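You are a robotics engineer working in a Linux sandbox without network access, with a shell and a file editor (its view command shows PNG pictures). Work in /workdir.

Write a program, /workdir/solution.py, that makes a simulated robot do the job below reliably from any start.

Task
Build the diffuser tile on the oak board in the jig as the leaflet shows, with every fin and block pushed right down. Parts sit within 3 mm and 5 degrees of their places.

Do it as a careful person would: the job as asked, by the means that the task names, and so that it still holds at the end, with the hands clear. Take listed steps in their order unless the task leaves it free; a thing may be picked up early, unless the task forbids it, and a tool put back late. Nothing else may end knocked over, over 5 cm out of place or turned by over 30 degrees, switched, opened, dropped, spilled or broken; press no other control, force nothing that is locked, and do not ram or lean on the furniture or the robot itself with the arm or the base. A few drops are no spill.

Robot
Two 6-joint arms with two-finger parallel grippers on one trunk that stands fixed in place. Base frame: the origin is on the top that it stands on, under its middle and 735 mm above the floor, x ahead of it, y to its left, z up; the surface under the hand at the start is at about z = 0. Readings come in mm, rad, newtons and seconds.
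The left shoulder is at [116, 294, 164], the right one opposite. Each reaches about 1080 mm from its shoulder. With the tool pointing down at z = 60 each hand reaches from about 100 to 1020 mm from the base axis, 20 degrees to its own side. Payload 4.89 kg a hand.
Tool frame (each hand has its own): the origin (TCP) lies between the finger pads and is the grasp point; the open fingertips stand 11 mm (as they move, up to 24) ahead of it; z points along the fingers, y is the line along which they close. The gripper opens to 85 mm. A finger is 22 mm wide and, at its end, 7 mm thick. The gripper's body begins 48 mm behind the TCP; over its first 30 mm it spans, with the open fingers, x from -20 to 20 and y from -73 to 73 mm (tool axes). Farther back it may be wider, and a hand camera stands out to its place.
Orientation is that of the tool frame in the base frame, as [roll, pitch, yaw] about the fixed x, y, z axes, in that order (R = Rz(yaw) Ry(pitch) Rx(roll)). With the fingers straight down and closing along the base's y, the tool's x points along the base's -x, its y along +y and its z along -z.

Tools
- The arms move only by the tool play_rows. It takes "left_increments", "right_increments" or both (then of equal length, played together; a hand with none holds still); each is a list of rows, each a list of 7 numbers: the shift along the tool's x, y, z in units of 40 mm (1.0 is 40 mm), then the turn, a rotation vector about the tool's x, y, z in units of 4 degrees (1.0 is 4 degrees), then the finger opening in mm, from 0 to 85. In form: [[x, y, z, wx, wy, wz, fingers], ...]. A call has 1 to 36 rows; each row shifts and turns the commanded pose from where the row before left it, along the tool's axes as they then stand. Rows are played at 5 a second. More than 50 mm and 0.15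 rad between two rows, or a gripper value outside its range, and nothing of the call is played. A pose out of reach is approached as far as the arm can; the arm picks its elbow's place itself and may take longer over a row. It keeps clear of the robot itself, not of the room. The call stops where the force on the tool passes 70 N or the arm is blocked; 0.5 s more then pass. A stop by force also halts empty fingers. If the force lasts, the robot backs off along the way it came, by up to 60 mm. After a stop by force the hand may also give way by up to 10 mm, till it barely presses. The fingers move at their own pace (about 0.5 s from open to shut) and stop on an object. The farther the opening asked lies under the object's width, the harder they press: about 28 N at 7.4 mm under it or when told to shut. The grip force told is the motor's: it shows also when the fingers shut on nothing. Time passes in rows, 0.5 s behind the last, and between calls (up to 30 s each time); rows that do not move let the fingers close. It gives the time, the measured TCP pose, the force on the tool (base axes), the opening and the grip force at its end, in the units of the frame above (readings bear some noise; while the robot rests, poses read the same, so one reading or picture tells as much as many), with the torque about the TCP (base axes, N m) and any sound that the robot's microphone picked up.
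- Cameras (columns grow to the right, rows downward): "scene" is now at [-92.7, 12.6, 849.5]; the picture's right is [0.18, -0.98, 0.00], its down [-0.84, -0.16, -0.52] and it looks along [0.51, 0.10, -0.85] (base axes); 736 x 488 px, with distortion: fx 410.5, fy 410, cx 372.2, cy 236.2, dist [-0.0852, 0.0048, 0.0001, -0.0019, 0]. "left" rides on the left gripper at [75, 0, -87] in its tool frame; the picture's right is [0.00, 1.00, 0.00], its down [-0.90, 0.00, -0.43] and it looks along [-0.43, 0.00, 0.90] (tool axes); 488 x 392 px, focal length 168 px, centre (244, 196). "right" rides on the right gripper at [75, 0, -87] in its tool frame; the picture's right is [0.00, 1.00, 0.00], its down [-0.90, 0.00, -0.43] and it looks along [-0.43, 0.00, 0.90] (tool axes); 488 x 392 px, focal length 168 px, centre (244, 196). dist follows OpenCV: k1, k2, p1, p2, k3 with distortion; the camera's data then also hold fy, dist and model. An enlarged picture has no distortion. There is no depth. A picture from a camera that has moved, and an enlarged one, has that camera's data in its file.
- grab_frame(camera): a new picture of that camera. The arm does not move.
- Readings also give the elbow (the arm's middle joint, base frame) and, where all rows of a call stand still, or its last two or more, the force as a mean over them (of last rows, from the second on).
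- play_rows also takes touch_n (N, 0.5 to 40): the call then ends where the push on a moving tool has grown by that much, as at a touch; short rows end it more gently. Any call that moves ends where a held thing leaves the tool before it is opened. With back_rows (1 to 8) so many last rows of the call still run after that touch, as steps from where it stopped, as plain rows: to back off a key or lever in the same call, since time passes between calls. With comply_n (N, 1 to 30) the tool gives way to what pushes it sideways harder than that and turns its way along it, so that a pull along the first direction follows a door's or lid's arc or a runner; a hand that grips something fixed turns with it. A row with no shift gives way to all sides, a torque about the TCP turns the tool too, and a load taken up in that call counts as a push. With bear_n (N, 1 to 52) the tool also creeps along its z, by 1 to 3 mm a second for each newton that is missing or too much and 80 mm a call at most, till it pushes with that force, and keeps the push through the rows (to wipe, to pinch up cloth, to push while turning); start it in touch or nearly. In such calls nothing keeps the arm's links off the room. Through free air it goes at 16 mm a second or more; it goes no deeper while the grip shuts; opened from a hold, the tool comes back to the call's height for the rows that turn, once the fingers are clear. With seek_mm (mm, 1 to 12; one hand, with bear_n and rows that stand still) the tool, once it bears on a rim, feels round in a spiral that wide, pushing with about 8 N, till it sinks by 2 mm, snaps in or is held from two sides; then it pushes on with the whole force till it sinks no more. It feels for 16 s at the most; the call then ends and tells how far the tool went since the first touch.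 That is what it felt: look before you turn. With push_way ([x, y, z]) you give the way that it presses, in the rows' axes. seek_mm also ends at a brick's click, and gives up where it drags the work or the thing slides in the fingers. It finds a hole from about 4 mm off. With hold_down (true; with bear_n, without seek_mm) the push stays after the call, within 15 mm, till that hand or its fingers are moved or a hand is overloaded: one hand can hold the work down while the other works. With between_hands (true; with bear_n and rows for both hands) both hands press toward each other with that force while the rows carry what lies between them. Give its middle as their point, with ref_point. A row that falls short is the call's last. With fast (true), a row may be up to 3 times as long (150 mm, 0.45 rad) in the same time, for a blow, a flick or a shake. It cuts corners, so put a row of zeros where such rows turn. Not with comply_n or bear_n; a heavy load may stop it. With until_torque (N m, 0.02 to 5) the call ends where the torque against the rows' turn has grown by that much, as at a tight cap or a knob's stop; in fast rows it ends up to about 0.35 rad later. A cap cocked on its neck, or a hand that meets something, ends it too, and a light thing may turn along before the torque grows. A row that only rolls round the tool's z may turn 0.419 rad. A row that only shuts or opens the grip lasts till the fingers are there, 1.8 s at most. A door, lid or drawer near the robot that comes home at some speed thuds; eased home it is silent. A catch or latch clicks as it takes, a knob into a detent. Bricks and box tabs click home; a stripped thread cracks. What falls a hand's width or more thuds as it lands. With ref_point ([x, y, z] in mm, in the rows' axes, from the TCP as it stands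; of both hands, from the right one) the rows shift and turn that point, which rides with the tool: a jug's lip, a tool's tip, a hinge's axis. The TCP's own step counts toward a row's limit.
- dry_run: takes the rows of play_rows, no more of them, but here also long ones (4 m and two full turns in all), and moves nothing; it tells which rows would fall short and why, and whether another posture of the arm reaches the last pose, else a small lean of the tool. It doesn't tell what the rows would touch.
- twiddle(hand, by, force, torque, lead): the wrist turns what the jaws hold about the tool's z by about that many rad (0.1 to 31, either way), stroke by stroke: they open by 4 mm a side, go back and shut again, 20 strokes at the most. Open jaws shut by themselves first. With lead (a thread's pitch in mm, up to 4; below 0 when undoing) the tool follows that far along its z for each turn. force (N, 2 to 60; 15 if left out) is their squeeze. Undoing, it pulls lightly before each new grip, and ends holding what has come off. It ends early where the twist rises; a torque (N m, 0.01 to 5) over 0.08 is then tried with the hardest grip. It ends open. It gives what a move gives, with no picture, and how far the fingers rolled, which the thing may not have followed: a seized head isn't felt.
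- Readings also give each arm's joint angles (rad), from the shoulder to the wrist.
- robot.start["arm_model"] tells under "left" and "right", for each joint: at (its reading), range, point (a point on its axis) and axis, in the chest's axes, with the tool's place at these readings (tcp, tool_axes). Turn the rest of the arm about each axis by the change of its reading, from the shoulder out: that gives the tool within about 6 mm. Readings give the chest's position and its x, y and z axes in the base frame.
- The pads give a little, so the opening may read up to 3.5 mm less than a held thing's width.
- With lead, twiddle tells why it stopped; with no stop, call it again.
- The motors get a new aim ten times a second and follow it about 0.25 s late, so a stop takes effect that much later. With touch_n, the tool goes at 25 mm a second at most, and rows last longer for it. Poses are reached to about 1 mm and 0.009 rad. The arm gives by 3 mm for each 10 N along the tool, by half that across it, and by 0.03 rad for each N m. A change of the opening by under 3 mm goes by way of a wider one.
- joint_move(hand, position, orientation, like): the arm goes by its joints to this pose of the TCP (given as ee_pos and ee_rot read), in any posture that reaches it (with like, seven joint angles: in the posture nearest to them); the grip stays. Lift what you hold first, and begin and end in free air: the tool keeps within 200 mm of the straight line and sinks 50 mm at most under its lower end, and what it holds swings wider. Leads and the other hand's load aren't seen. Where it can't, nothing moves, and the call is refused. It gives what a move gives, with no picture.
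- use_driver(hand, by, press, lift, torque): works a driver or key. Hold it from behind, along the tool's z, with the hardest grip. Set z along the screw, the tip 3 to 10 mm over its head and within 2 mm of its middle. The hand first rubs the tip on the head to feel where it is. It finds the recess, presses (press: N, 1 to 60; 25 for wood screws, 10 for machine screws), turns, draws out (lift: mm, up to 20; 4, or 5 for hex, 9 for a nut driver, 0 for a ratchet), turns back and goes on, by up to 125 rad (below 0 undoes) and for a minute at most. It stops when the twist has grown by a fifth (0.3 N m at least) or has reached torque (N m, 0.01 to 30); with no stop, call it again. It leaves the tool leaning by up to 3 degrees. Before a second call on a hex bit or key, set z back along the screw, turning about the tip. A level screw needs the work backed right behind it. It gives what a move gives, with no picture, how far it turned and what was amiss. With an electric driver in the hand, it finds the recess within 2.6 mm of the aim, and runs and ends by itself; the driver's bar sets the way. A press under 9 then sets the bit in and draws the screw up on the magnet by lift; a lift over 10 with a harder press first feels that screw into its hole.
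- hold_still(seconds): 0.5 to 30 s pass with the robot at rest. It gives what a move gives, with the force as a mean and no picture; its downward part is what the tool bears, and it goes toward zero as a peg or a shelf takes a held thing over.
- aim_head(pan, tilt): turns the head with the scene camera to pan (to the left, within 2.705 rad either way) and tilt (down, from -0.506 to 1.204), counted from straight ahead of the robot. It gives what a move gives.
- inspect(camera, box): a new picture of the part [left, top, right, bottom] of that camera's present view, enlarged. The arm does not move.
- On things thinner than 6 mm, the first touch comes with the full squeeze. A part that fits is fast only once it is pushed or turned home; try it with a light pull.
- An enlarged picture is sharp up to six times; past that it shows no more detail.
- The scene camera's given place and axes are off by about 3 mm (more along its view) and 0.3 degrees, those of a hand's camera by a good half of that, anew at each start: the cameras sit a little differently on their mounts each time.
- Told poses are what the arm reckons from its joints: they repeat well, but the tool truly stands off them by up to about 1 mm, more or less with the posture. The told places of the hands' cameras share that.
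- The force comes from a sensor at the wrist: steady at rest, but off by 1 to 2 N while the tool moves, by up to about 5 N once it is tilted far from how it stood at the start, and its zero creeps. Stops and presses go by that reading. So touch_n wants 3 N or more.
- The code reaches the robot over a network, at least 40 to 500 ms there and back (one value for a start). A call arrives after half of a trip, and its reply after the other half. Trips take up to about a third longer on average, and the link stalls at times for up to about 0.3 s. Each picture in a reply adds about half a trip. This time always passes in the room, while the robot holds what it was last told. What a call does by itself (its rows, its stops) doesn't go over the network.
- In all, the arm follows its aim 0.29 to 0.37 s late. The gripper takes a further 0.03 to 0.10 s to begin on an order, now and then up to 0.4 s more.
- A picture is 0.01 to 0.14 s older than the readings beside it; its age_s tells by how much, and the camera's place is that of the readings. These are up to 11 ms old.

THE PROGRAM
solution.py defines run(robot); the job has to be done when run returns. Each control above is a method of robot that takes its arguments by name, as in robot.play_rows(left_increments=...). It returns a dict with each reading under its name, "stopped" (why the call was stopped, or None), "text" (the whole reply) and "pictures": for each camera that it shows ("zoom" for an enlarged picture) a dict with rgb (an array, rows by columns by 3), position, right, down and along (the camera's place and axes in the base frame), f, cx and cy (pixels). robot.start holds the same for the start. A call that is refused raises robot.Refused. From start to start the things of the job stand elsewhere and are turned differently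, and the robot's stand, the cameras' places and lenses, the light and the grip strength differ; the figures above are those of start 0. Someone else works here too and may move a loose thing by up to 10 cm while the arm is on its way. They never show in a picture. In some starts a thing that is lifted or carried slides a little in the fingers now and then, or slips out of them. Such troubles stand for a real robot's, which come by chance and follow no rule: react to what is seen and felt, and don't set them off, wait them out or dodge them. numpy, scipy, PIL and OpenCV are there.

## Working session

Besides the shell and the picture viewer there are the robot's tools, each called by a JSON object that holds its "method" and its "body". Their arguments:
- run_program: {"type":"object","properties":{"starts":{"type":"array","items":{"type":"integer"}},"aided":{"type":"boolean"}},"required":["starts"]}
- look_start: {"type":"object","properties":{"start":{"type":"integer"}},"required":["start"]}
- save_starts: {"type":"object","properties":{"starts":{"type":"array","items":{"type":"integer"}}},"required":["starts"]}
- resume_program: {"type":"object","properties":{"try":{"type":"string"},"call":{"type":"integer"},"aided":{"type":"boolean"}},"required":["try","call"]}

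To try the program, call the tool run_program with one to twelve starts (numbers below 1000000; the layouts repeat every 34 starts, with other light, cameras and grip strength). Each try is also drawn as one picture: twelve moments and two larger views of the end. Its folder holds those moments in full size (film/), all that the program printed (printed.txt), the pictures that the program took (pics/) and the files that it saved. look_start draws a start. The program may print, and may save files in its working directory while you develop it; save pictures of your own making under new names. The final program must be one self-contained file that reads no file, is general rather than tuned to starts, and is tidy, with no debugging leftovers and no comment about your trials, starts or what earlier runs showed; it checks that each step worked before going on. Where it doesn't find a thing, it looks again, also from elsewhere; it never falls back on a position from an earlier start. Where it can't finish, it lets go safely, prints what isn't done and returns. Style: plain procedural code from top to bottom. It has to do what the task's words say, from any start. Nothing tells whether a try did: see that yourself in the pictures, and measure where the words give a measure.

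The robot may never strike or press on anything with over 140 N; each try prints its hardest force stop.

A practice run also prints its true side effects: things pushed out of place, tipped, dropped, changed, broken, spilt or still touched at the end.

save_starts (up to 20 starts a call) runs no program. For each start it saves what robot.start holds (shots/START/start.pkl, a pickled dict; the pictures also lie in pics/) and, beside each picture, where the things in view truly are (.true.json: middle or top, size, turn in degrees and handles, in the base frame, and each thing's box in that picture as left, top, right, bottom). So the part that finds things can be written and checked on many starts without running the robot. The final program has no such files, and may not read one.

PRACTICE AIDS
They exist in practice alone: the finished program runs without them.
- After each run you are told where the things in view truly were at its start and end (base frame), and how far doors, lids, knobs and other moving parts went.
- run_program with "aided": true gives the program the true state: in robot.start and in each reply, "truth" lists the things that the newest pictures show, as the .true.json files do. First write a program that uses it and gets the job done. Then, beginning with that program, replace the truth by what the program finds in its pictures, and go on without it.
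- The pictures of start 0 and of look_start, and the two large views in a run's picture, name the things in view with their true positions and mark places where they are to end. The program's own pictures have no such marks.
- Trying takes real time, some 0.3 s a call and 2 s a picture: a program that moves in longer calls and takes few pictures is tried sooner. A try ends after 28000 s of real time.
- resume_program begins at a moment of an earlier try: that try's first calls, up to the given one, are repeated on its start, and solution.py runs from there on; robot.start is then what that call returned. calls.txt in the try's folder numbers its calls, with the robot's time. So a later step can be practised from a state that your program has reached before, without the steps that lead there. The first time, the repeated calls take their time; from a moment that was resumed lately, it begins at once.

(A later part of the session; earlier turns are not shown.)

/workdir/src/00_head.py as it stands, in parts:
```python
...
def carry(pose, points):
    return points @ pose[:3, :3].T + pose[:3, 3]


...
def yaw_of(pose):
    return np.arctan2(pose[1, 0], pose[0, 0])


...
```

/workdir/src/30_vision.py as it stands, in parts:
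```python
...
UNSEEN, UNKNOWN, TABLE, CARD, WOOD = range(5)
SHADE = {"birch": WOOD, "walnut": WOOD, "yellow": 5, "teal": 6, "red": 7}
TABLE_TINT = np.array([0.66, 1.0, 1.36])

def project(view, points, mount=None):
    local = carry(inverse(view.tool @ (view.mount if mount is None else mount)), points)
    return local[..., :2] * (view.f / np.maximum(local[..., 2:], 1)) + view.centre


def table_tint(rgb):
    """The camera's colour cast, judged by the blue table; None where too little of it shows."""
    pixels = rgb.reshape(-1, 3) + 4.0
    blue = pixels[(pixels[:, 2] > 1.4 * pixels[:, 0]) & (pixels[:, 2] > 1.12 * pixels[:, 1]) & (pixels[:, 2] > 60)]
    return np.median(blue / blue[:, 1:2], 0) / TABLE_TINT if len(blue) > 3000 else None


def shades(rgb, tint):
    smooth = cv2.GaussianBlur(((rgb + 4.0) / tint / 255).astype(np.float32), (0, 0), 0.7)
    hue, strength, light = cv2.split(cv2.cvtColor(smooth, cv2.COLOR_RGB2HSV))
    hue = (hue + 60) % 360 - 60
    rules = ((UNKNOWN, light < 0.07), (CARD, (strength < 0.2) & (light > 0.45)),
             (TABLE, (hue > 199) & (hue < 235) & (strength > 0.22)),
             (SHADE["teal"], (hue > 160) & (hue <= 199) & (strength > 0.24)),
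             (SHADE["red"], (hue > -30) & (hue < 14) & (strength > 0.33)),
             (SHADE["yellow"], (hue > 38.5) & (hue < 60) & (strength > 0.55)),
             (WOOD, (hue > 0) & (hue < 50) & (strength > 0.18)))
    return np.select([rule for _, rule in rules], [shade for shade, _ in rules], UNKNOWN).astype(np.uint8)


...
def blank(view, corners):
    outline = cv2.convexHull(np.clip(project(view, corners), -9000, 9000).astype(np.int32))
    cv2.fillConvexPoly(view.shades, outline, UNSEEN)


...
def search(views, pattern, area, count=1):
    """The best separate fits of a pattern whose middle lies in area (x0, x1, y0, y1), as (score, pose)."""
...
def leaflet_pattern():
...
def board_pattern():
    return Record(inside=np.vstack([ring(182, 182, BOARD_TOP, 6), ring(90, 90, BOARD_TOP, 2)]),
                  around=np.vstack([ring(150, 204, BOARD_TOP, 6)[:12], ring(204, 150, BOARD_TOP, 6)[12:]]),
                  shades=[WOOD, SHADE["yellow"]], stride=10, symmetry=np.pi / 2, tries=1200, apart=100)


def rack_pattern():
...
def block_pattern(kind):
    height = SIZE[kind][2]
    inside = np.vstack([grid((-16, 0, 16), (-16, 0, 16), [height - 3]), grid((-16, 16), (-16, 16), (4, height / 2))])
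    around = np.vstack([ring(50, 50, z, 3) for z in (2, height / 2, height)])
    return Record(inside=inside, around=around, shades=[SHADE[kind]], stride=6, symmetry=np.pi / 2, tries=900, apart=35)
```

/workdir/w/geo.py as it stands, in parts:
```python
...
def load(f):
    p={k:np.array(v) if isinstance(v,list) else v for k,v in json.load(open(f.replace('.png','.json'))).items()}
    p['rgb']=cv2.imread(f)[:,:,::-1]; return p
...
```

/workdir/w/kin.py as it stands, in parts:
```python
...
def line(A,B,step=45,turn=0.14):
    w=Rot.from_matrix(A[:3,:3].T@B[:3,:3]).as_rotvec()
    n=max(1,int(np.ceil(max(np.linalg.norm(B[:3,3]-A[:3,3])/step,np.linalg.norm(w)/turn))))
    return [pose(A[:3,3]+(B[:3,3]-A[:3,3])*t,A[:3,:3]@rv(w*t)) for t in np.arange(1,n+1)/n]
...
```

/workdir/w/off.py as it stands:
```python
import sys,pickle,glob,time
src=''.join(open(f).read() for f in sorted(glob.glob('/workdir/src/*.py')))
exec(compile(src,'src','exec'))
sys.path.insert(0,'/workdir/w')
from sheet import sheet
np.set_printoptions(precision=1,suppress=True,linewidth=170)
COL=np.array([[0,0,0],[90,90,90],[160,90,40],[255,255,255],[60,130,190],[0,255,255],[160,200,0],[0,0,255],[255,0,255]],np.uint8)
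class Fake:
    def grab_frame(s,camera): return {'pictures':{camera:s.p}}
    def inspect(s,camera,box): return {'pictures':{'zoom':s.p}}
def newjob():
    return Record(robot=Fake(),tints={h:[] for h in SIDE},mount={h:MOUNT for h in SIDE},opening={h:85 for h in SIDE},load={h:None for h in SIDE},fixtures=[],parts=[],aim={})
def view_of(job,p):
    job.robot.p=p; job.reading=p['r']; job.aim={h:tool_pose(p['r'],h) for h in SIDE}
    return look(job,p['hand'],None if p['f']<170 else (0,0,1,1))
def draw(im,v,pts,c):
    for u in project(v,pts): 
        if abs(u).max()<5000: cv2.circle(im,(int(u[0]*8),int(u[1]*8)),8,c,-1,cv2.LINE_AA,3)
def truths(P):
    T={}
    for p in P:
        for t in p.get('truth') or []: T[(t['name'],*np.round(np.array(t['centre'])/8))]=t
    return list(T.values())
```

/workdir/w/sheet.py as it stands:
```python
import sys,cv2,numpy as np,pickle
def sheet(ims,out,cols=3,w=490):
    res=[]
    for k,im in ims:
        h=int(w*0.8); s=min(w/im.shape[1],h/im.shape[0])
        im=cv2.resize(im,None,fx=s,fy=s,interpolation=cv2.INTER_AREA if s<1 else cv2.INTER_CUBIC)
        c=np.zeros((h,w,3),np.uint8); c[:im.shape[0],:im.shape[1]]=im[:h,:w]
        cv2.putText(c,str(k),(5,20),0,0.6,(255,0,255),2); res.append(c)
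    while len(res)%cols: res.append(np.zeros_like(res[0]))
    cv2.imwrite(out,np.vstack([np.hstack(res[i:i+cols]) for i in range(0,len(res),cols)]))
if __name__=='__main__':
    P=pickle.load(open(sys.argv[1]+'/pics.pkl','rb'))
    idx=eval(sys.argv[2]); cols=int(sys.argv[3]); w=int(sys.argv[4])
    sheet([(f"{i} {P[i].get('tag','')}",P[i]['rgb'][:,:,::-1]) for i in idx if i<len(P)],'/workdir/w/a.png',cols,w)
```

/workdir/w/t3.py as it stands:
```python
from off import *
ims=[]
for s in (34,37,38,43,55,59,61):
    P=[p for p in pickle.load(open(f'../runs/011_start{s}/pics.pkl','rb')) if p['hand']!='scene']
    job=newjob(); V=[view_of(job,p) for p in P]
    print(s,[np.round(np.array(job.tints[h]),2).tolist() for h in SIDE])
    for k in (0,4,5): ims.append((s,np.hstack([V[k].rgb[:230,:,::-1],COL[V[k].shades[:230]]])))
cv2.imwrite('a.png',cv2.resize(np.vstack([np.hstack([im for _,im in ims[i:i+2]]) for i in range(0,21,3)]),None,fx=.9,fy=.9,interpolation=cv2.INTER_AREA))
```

View /workdir/w/a.png

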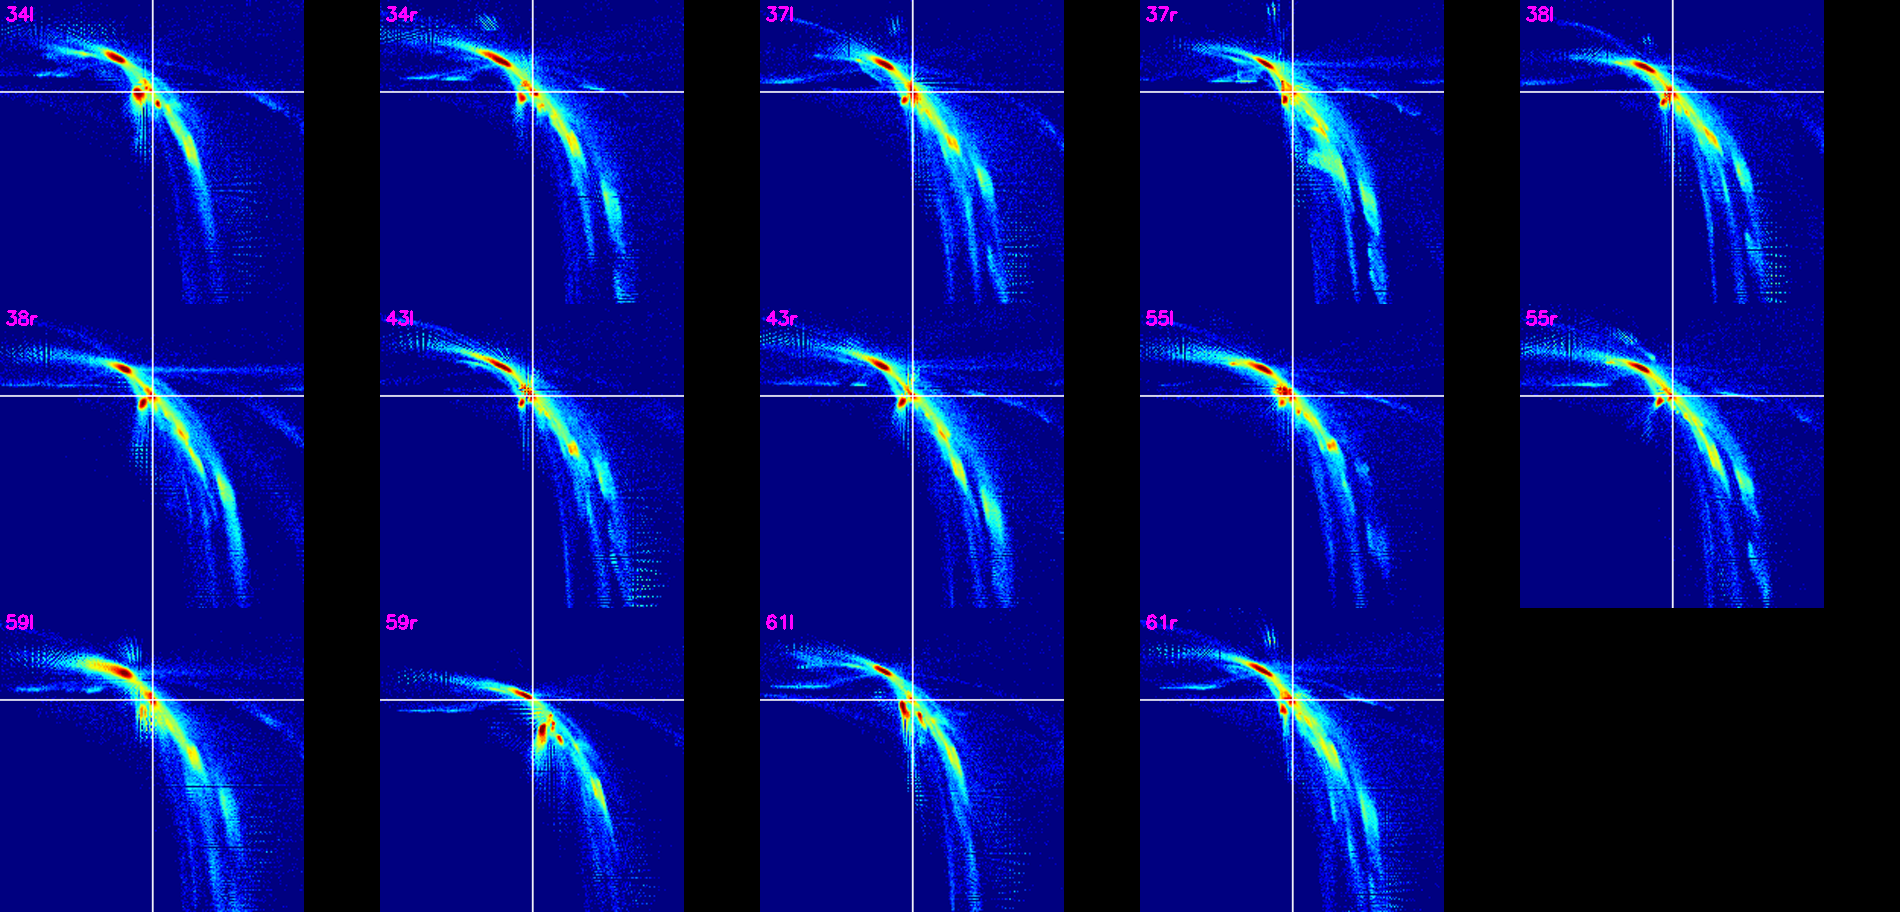

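```bash
cd /workdir && python3 - <<'E'
s=open('src/30_vision.py').read()
s=s.replace("[0.66, 1.0, 1.36]","[0.81, 1.0, 1.2]")
s=s.replace("(pixels[:, 2] > 1.4 * pixels[:, 0]) & (pixels[:, 2] > 1.12 * pixels[:, 1]) & (pixels[:, 2] > 60)","(pixels[:, 2] > 1.13 * pixels[:, 0]) & (pixels[:, 2] > 1.03 * pixels[:, 1]) & (pixels[:, 2] > 60)")
s=s.replace("len(blue) > 3000","len(blue) > 8000")
s=s.replace("(CARD, (strength < 0.2) & (light > 0.45))","(CARD, (strength < 0.15) & (light > 0.5))")
s=s.replace("(hue > 199) & (hue < 235) & (strength > 0.22)","(hue > 200) & (hue < 235) & (strength > 0.18)")
s=s.replace("(hue <= 199) & (strength > 0.24)","(hue <= 200) & (strength > 0.24)")
s=s.replace("(hue < 14) & (strength > 0.33)","(hue < 14) & (strength > 0.25)")
s=s.replace("(hue < 50) & (strength > 0.18)","(hue < 50) & (strength > 0.15)")
open('src/30_vision.py','w').write(s)
E
cd w && python3 t3.py
```

```text
34 [[[1.03, 1.0, 0.98], [1.02, 1.0, 0.98], [1.02, 1.0, 0.98], [1.03, 1.0, 0.98]], [[0.97, 1.0, 1.01], [0.98, 1.0, 1.01], [0.97, 1.0, 1.01], [0.98, 1.0, 1.01]]]
37 [[[1.04, 1.0, 0.94], [1.04, 1.0, 0.94], [1.05, 1.0, 0.93], [1.04, 1.0, 0.94]], [[1.11, 1.0, 0.93], [1.11, 1.0, 0.94], [1.11, 1.0, 0.93], [1.1, 1.0, 0.94]]]
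38 [[[1.04, 1.0, 0.93], [1.04, 1.0, 0.93], [1.05, 1.0, 0.92], [1.04, 1.0, 0.93]], [[1.03, 1.0, 0.93], [1.03, 1.0, 0.93], [1.04, 1.0, 0.93], [1.03, 1.0, 0.93]]]
43 [[[1.04, 1.0, 0.98], [1.03, 1.0, 0.98], [1.05, 1.0, 0.98], [1.04, 1.0, 0.98]], [[1.04, 1.0, 0.97], [1.04, 1.0, 0.97], [1.04, 1.0, 0.97], [1.04, 1.0, 0.98]]]
55 [[[1.05, 1.0, 0.95], [1.04, 1.0, 0.95], [1.05, 1.0, 0.95], [1.06, 1.0, 0.95]], [[0.99, 1.0, 0.98], [0.99, 1.0, 0.98], [0.99, 1.0, 0.98], [0.99, 1.0, 0.98]]]
59 [[[1.09, 1.0, 0.89], [1.1, 1.0, 0.89], [1.11, 1.0, 0.88], [1.1, 1.0, 0.89]], [[1.05, 1.0, 0.92], [1.05, 1.0, 0.92], [1.04, 1.0, 0.92], [1.05, 1.0, 0.92]]]
61 [[[1.09, 1.0, 0.93], [1.08, 1.0, 0.93], [1.08, 1.0, 0.93], [1.09, 1.0, 0.93]], [[1.09, 1.0, 0.91], [1.09, 1.0, 0.91], [1.09, 1.0, 0.92], [1.09, 1.0, 0.91]]]
```

View /workdir/w/a.png

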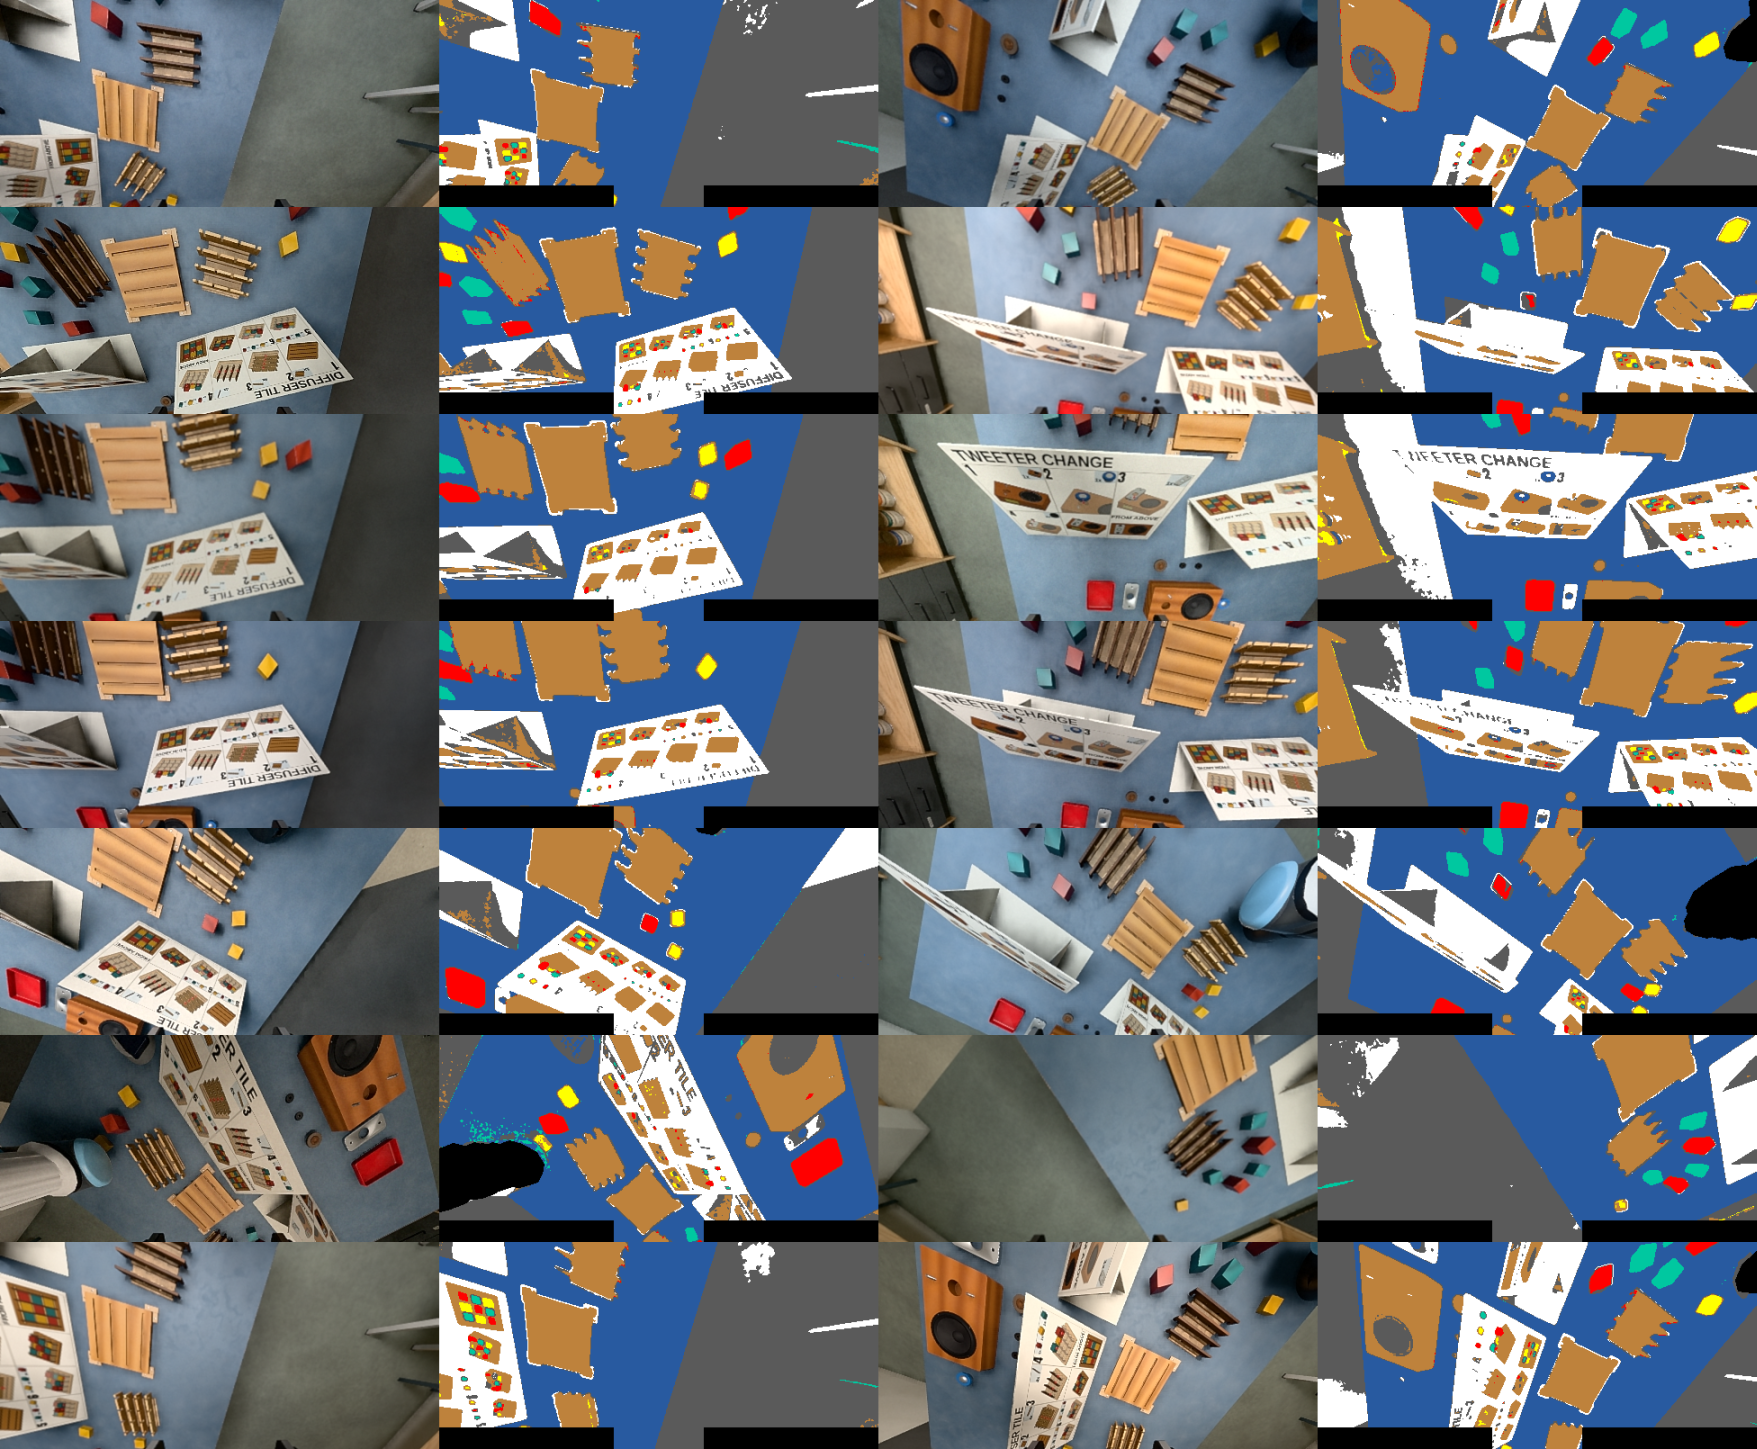

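```bash
cd /workdir/w && cat > t5.py <<'E'
from off import *
ims=[]
AREA=(-150,1200,-850,850)
f=lambda fits:[(round(s,2),*np.round(T[:2,3]).astype(int).tolist(),round(np.degrees(yaw_of(T)))) for s,T in fits]
for s in (34,37,38,43,55,59,61):
    P=[p for p in pickle.load(open(f'../runs/011_start{s}/pics.pkl','rb')) if p['hand']!='scene']
    job=newjob(); V=[view_of(job,p) for p in P]; TR=truths(P)
    t0=time.time()
    L=search(V,leaflet_pattern(),AREA,4); t1=time.time()
    print(s,'leaf',f(L),round(t1-t0,1))
    for v in V:
        for _,T in L[:2]: blank(v,carry(T,LEAFLET))
    B=search(V,board_pattern(),AREA,3); print('  board',f(B))
    c=B[0][1][:2,3]
    R=search(V,rack_pattern(),(c[0]-400,c[0]+400,c[1]-400,c[1]+400),4); print('  racks',f(R),[(np.mean([t['centre'][:2] for t in TR if t['name']==n],0),[t['yaw'] for t in TR if t['name']==n][0]) for n in('birch fin','walnut fin')])
    for k in BLOCKS:
        F=search(V,block_pattern(k),AREA,5); o=[]
        for sc,T in F:
            t=min([t for t in TR if k in t['name']],key=lambda t:np.hypot(*(t['centre'][:2]-T[:2,3])))
            o.append((round(sc,2),round(np.hypot(*(t['centre'][:2]-T[:2,3]))),round((np.degrees(yaw_of(T))-t['yaw']+45)%90-45)))
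        print('  ',k,o)
    print('  time',round(time.time()-t0,1))
    for k in (0,5):
        im=V[k].rgb[:,:,::-1].copy()
        for _,T in L[:2]:
            u=project(V[k],carry(T,LEAFLET)).astype(int)
            for a,b in ((0,1),(1,2),(0,2),(3,4),(4,5),(3,5),(0,3),(1,4),(2,5)): cv2.line(im,tuple(u[a]),tuple(u[b]),(0,0,255),1)
        ims.append((s,im))
sheet(ims,'a.png',4,488)
E
python3 t5.py
```

```text
34 leaf [(np.float64(0.39), 832, -141, 179), (np.float64(0.3), 199, -163, 179), (np.float64(0.18), 604, -118, 169), (np.float64(0.11), 349, -12, -130)] 0.7
  board [(np.float64(1.0), 532, 76, 0), (np.float64(0.3), 535, -472, 69), (np.float64(0.27), 671, 98, 18)]
  racks [(np.float64(1.0), 750, 128, 154), (np.float64(0.86), 335, 208, 98), (np.float64(0.46), 506, 107, -1), (np.float64(0.37), 561, 26, 5)] [(array([747. , 127.5]), 154.0), (array([334.5, 205.8]), -83.0)]
   yellow [(np.float64(0.82), 699, -14), (np.float64(0.77), 2, 2), (np.float64(0.59), 5, 2)]
   teal [(np.float64(0.54), 5, 11), (np.float64(0.48), 2, 6), (np.float64(0.46), 4, 28), (np.float64(0.26), 20, 12), (np.float64(0.2), 33, 0)]
   red [(np.float64(0.84), 2, -4), (np.float64(0.69), 7, -10), (np.float64(0.56), 8, -23), (np.float64(0.32), 471, 14), (np.float64(0.28), 482, 17)]
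  time 2.2
37 leaf [(np.float64(0.67), 567, -299, 90), (np.float64(0.63), 580, 293, -82), (np.float64(0.18), 595, 56, -91), (np.float64(0.15), 456, -583, 47)] 1.0
  board [(np.float64(0.99), 327, 31, 0), (np.float64(0.55), 909, 39, -2), (np.float64(0.26), 294, -55, 46)]
  racks [(np.float64(0.96), 324, 264, 70), (np.float64(0.75), 286, -176, 20), (np.float64(0.44), 362, 13, 93), (np.float64(0.34), 268, 55, 87)] [(array([324., 266.]), -110.0), (array([ 275.5, -178. ]), 19.0)]
   yellow [(np.float64(0.68), 2, 3), (np.float64(0.58), 1, -9), (np.float64(0.58), 0, -9), (np.float64(0.04), 183, 22)]
   teal [(np.float64(0.52), 7, -24), (np.float64(0.4), 6, 22), (np.float64(0.37), 9, -27), (np.float64(0.19), 18, -24), (np.float64(0.09), 29, 14)]
   red [(np.float64(0.62), 1, 2), (np.float64(0.59), 5, 0), (np.float64(0.47), 7, 44), (np.float64(0.43), 473, -3), (np.float64(0.4), 410, 4)]
  time 2.5
38 leaf [(np.float64(0.85), 582, 244, -77), (np.float64(0.57), 564, -298, 90), (np.float64(0.28), 623, 51, -80), (np.float64(0.21), 532, -532, -104)] 0.9
  board [(np.float64(1.0), 327, 33, 0), (np.float64(0.4), 907, 40, 4), (np.float64(0.26), 229, 214, 5)]
  racks [(np.float64(0.81), 305, -175, 171), (np.float64(0.8), 249, 253, 98), (np.float64(0.43), 365, 8, 89), (np.float64(0.38), 278, 68, 78)] [(array([249.2, 251.8]), -82.0), (array([ 304.2, -175.5]), -10.0)]
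   yellow [(np.float64(0.46), 5, -4), (np.float64(0.37), 874, 37), (np.float64(0.29), 4, 8), (np.float64(0.09), 845, 28)]
   teal [(np.float64(0.71), 1, 14), (np.float64(0.67), 2, 6), (np.float64(0.63), 3, 0), (np.float64(0.41), 30, -1), (np.float64(0.15), 27, -2)]
   red [(np.float64(0.78), 1, 0), (np.float64(0.69), 2, 6), (np.float64(0.57), 3, -3), (np.float64(0.46), 468, -18), (np.float64(0.42), 478, -19)]
  time 2.3
43 leaf [(np.float64(0.79), 571, 308, -79), (np.float64(0.65), 568, -295, 90), (np.float64(0.23), 609, 111, -80), (np.float64(0.1), 442, -476, 92)] 0.7
  board [(np.float64(1.0), 326, 29, 0), (np.float64(0.58), 911, 37, 0), (np.float64(0.36), 337, 209, 6)]
  racks [(np.float64(0.97), 309, 225, 98), (np.float64(0.79), 301, -176, 169), (np.float64(0.53), 368, 55, 93), (np.float64(0.36), 267, 46, 96)] [(array([311.8, 231. ]), -82.0), (array([ 300.8, -174.2]), -10.0)]
   yellow [(np.float64(0.72), 1, 3), (np.float64(0.59), 674, 23), (np.float64(0.29), 5, 16)]
   teal [(np.float64(0.81), 3, 5), (np.float64(0.54), 2, -1), (np.float64(0.53), 2, -9), (np.float64(0.42), 28, 6), (np.float64(0.22), 33, 10)]
   red [(np.float64(0.65), 1, 6), (np.float64(0.58), 1, 5), (np.float64(0.55), 3, -10), (np.float64(0.46), 471, 16), (np.float64(0.39), 541, 0)]
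  time 2.1
55 leaf [(np.float64(0.75), 570, 395, -93), (np.float64(0.64), 566, -197, 90), (np.float64(0.31), 561, 185, -92), (np.float64(0.14), 707, 535, 19)] 0.9
  board [(np.float64(1.0), 326, 131, 0), (np.float64(0.49), 921, 143, -2), (np.float64(0.28), 213, 319, 85)]
  racks [(np.float64(1.0), 237, 345, 85), (np.float64(0.83), 226, -80, 173), (np.float64(0.47), 356, 162, 4), (np.float64(0.34), 299, 76, -4)] [(array([238.2, 345.8]), -95.0), (array([225.5, -82.2]), -8.0)]
   yellow [(np.float64(0.53), 1, -8), (np.float64(0.48), 794, 11), (np.float64(0.43), 1, 8), (np.float64(0.03), 1283, -44)]
   teal [(np.float64(0.65), 4, 26), (np.float64(0.54), 1, 29), (np.float64(0.52), 2, -43), (np.float64(0.2), 20, -33), (np.float64(0.1), 34, 27)]
   red [(np.float64(0.85), 2, 7), (np.float64(0.58), 5, -11), (np.float64(0.55), 4, -10), (np.float64(0.37), 534, 4), (np.float64(0.37), 452, 3)]
  time 2.3
59 leaf [(np.float64(0.51), 314, 55, -7), (np.float64(0.34), 794, 65, -3), (np.float64(0.31), 506, 55, 3), (np.float64(0.13), 111, 79, 4)] 0.6
  board [(np.float64(1.0), 469, -174, 0), (np.float64(0.29), 469, 373, 67), (np.float64(0.28), 276, -171, 72)]
  racks [(np.float64(1.0), 246, -188, 164), (np.float64(0.89), 668, -281, 101), (np.float64(0.44), 444, -134, -1), (np.float64(0.44), 496, -207, -2)] [(array([ 246., -189.]), -16.0), (array([ 669.2, -282. ]), 101.0)]
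   yellow [(np.float64(0.38), 771, -9), (np.float64(0.25), 2, -1), (np.float64(0.16), 8, -35), (np.float64(0.06), 121, -39), (np.float64(0.05), 339, -42)]
   teal [(np.float64(0.78), 1, -5), (np.float64(0.57), 0, -11), (np.float64(0.46), 6, 34), (np.float64(0.24), 802, -23), (np.float64(0.15), 770, 14)]
   red [(np.float64(0.63), 1, -6), (np.float64(0.59), 7, 18), (np.float64(0.36), 5, -27), (np.float64(0.33), 445, -19), (np.float64(0.33), 528, -17)]
  time 2.2
61 leaf [(np.float64(0.53), 663, -170, -178), (np.float64(0.34), 195, -176, -179), (np.float64(0.3), 462, -163, 1), (np.float64(0.16), 824, -311, 96)] 0.8
  board [(np.float64(1.0), 530, 74, 0), (np.float64(0.44), 535, -520, 0), (np.float64(0.25), 821, 129, 16)]
  racks [(np.float64(1.0), 789, 144, 14), (np.float64(0.95), 316, 168, 84), (np.float64(0.43), 497, 51, 90), (np.float64(0.37), 578, 102, 100)] [(array([786. , 144.5]), -167.0), (array([317.5, 170.8]), -96.0)]
   yellow [(np.float64(0.69), 1, 8), (np.float64(0.68), 765, 0), (np.float64(0.64), 2, 5), (np.float64(0.06), 1083, -1), (np.float64(0.04), 1083, -17)]
   teal [(np.float64(0.71), 2, -6), (np.float64(0.69), 3, -5), (np.float64(0.64), 2, 3), (np.float64(0.15), 36, 33), (np.float64(0.14), 41, -27)]
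   red [(np.float64(0.65), 2, 3), (np.float64(0.58), 3, -2), (np.float64(0.57), 4, 11), (np.float64(0.31), 428, 45), (np.float64(0.29), 435, 29)]
  time 2.3
```

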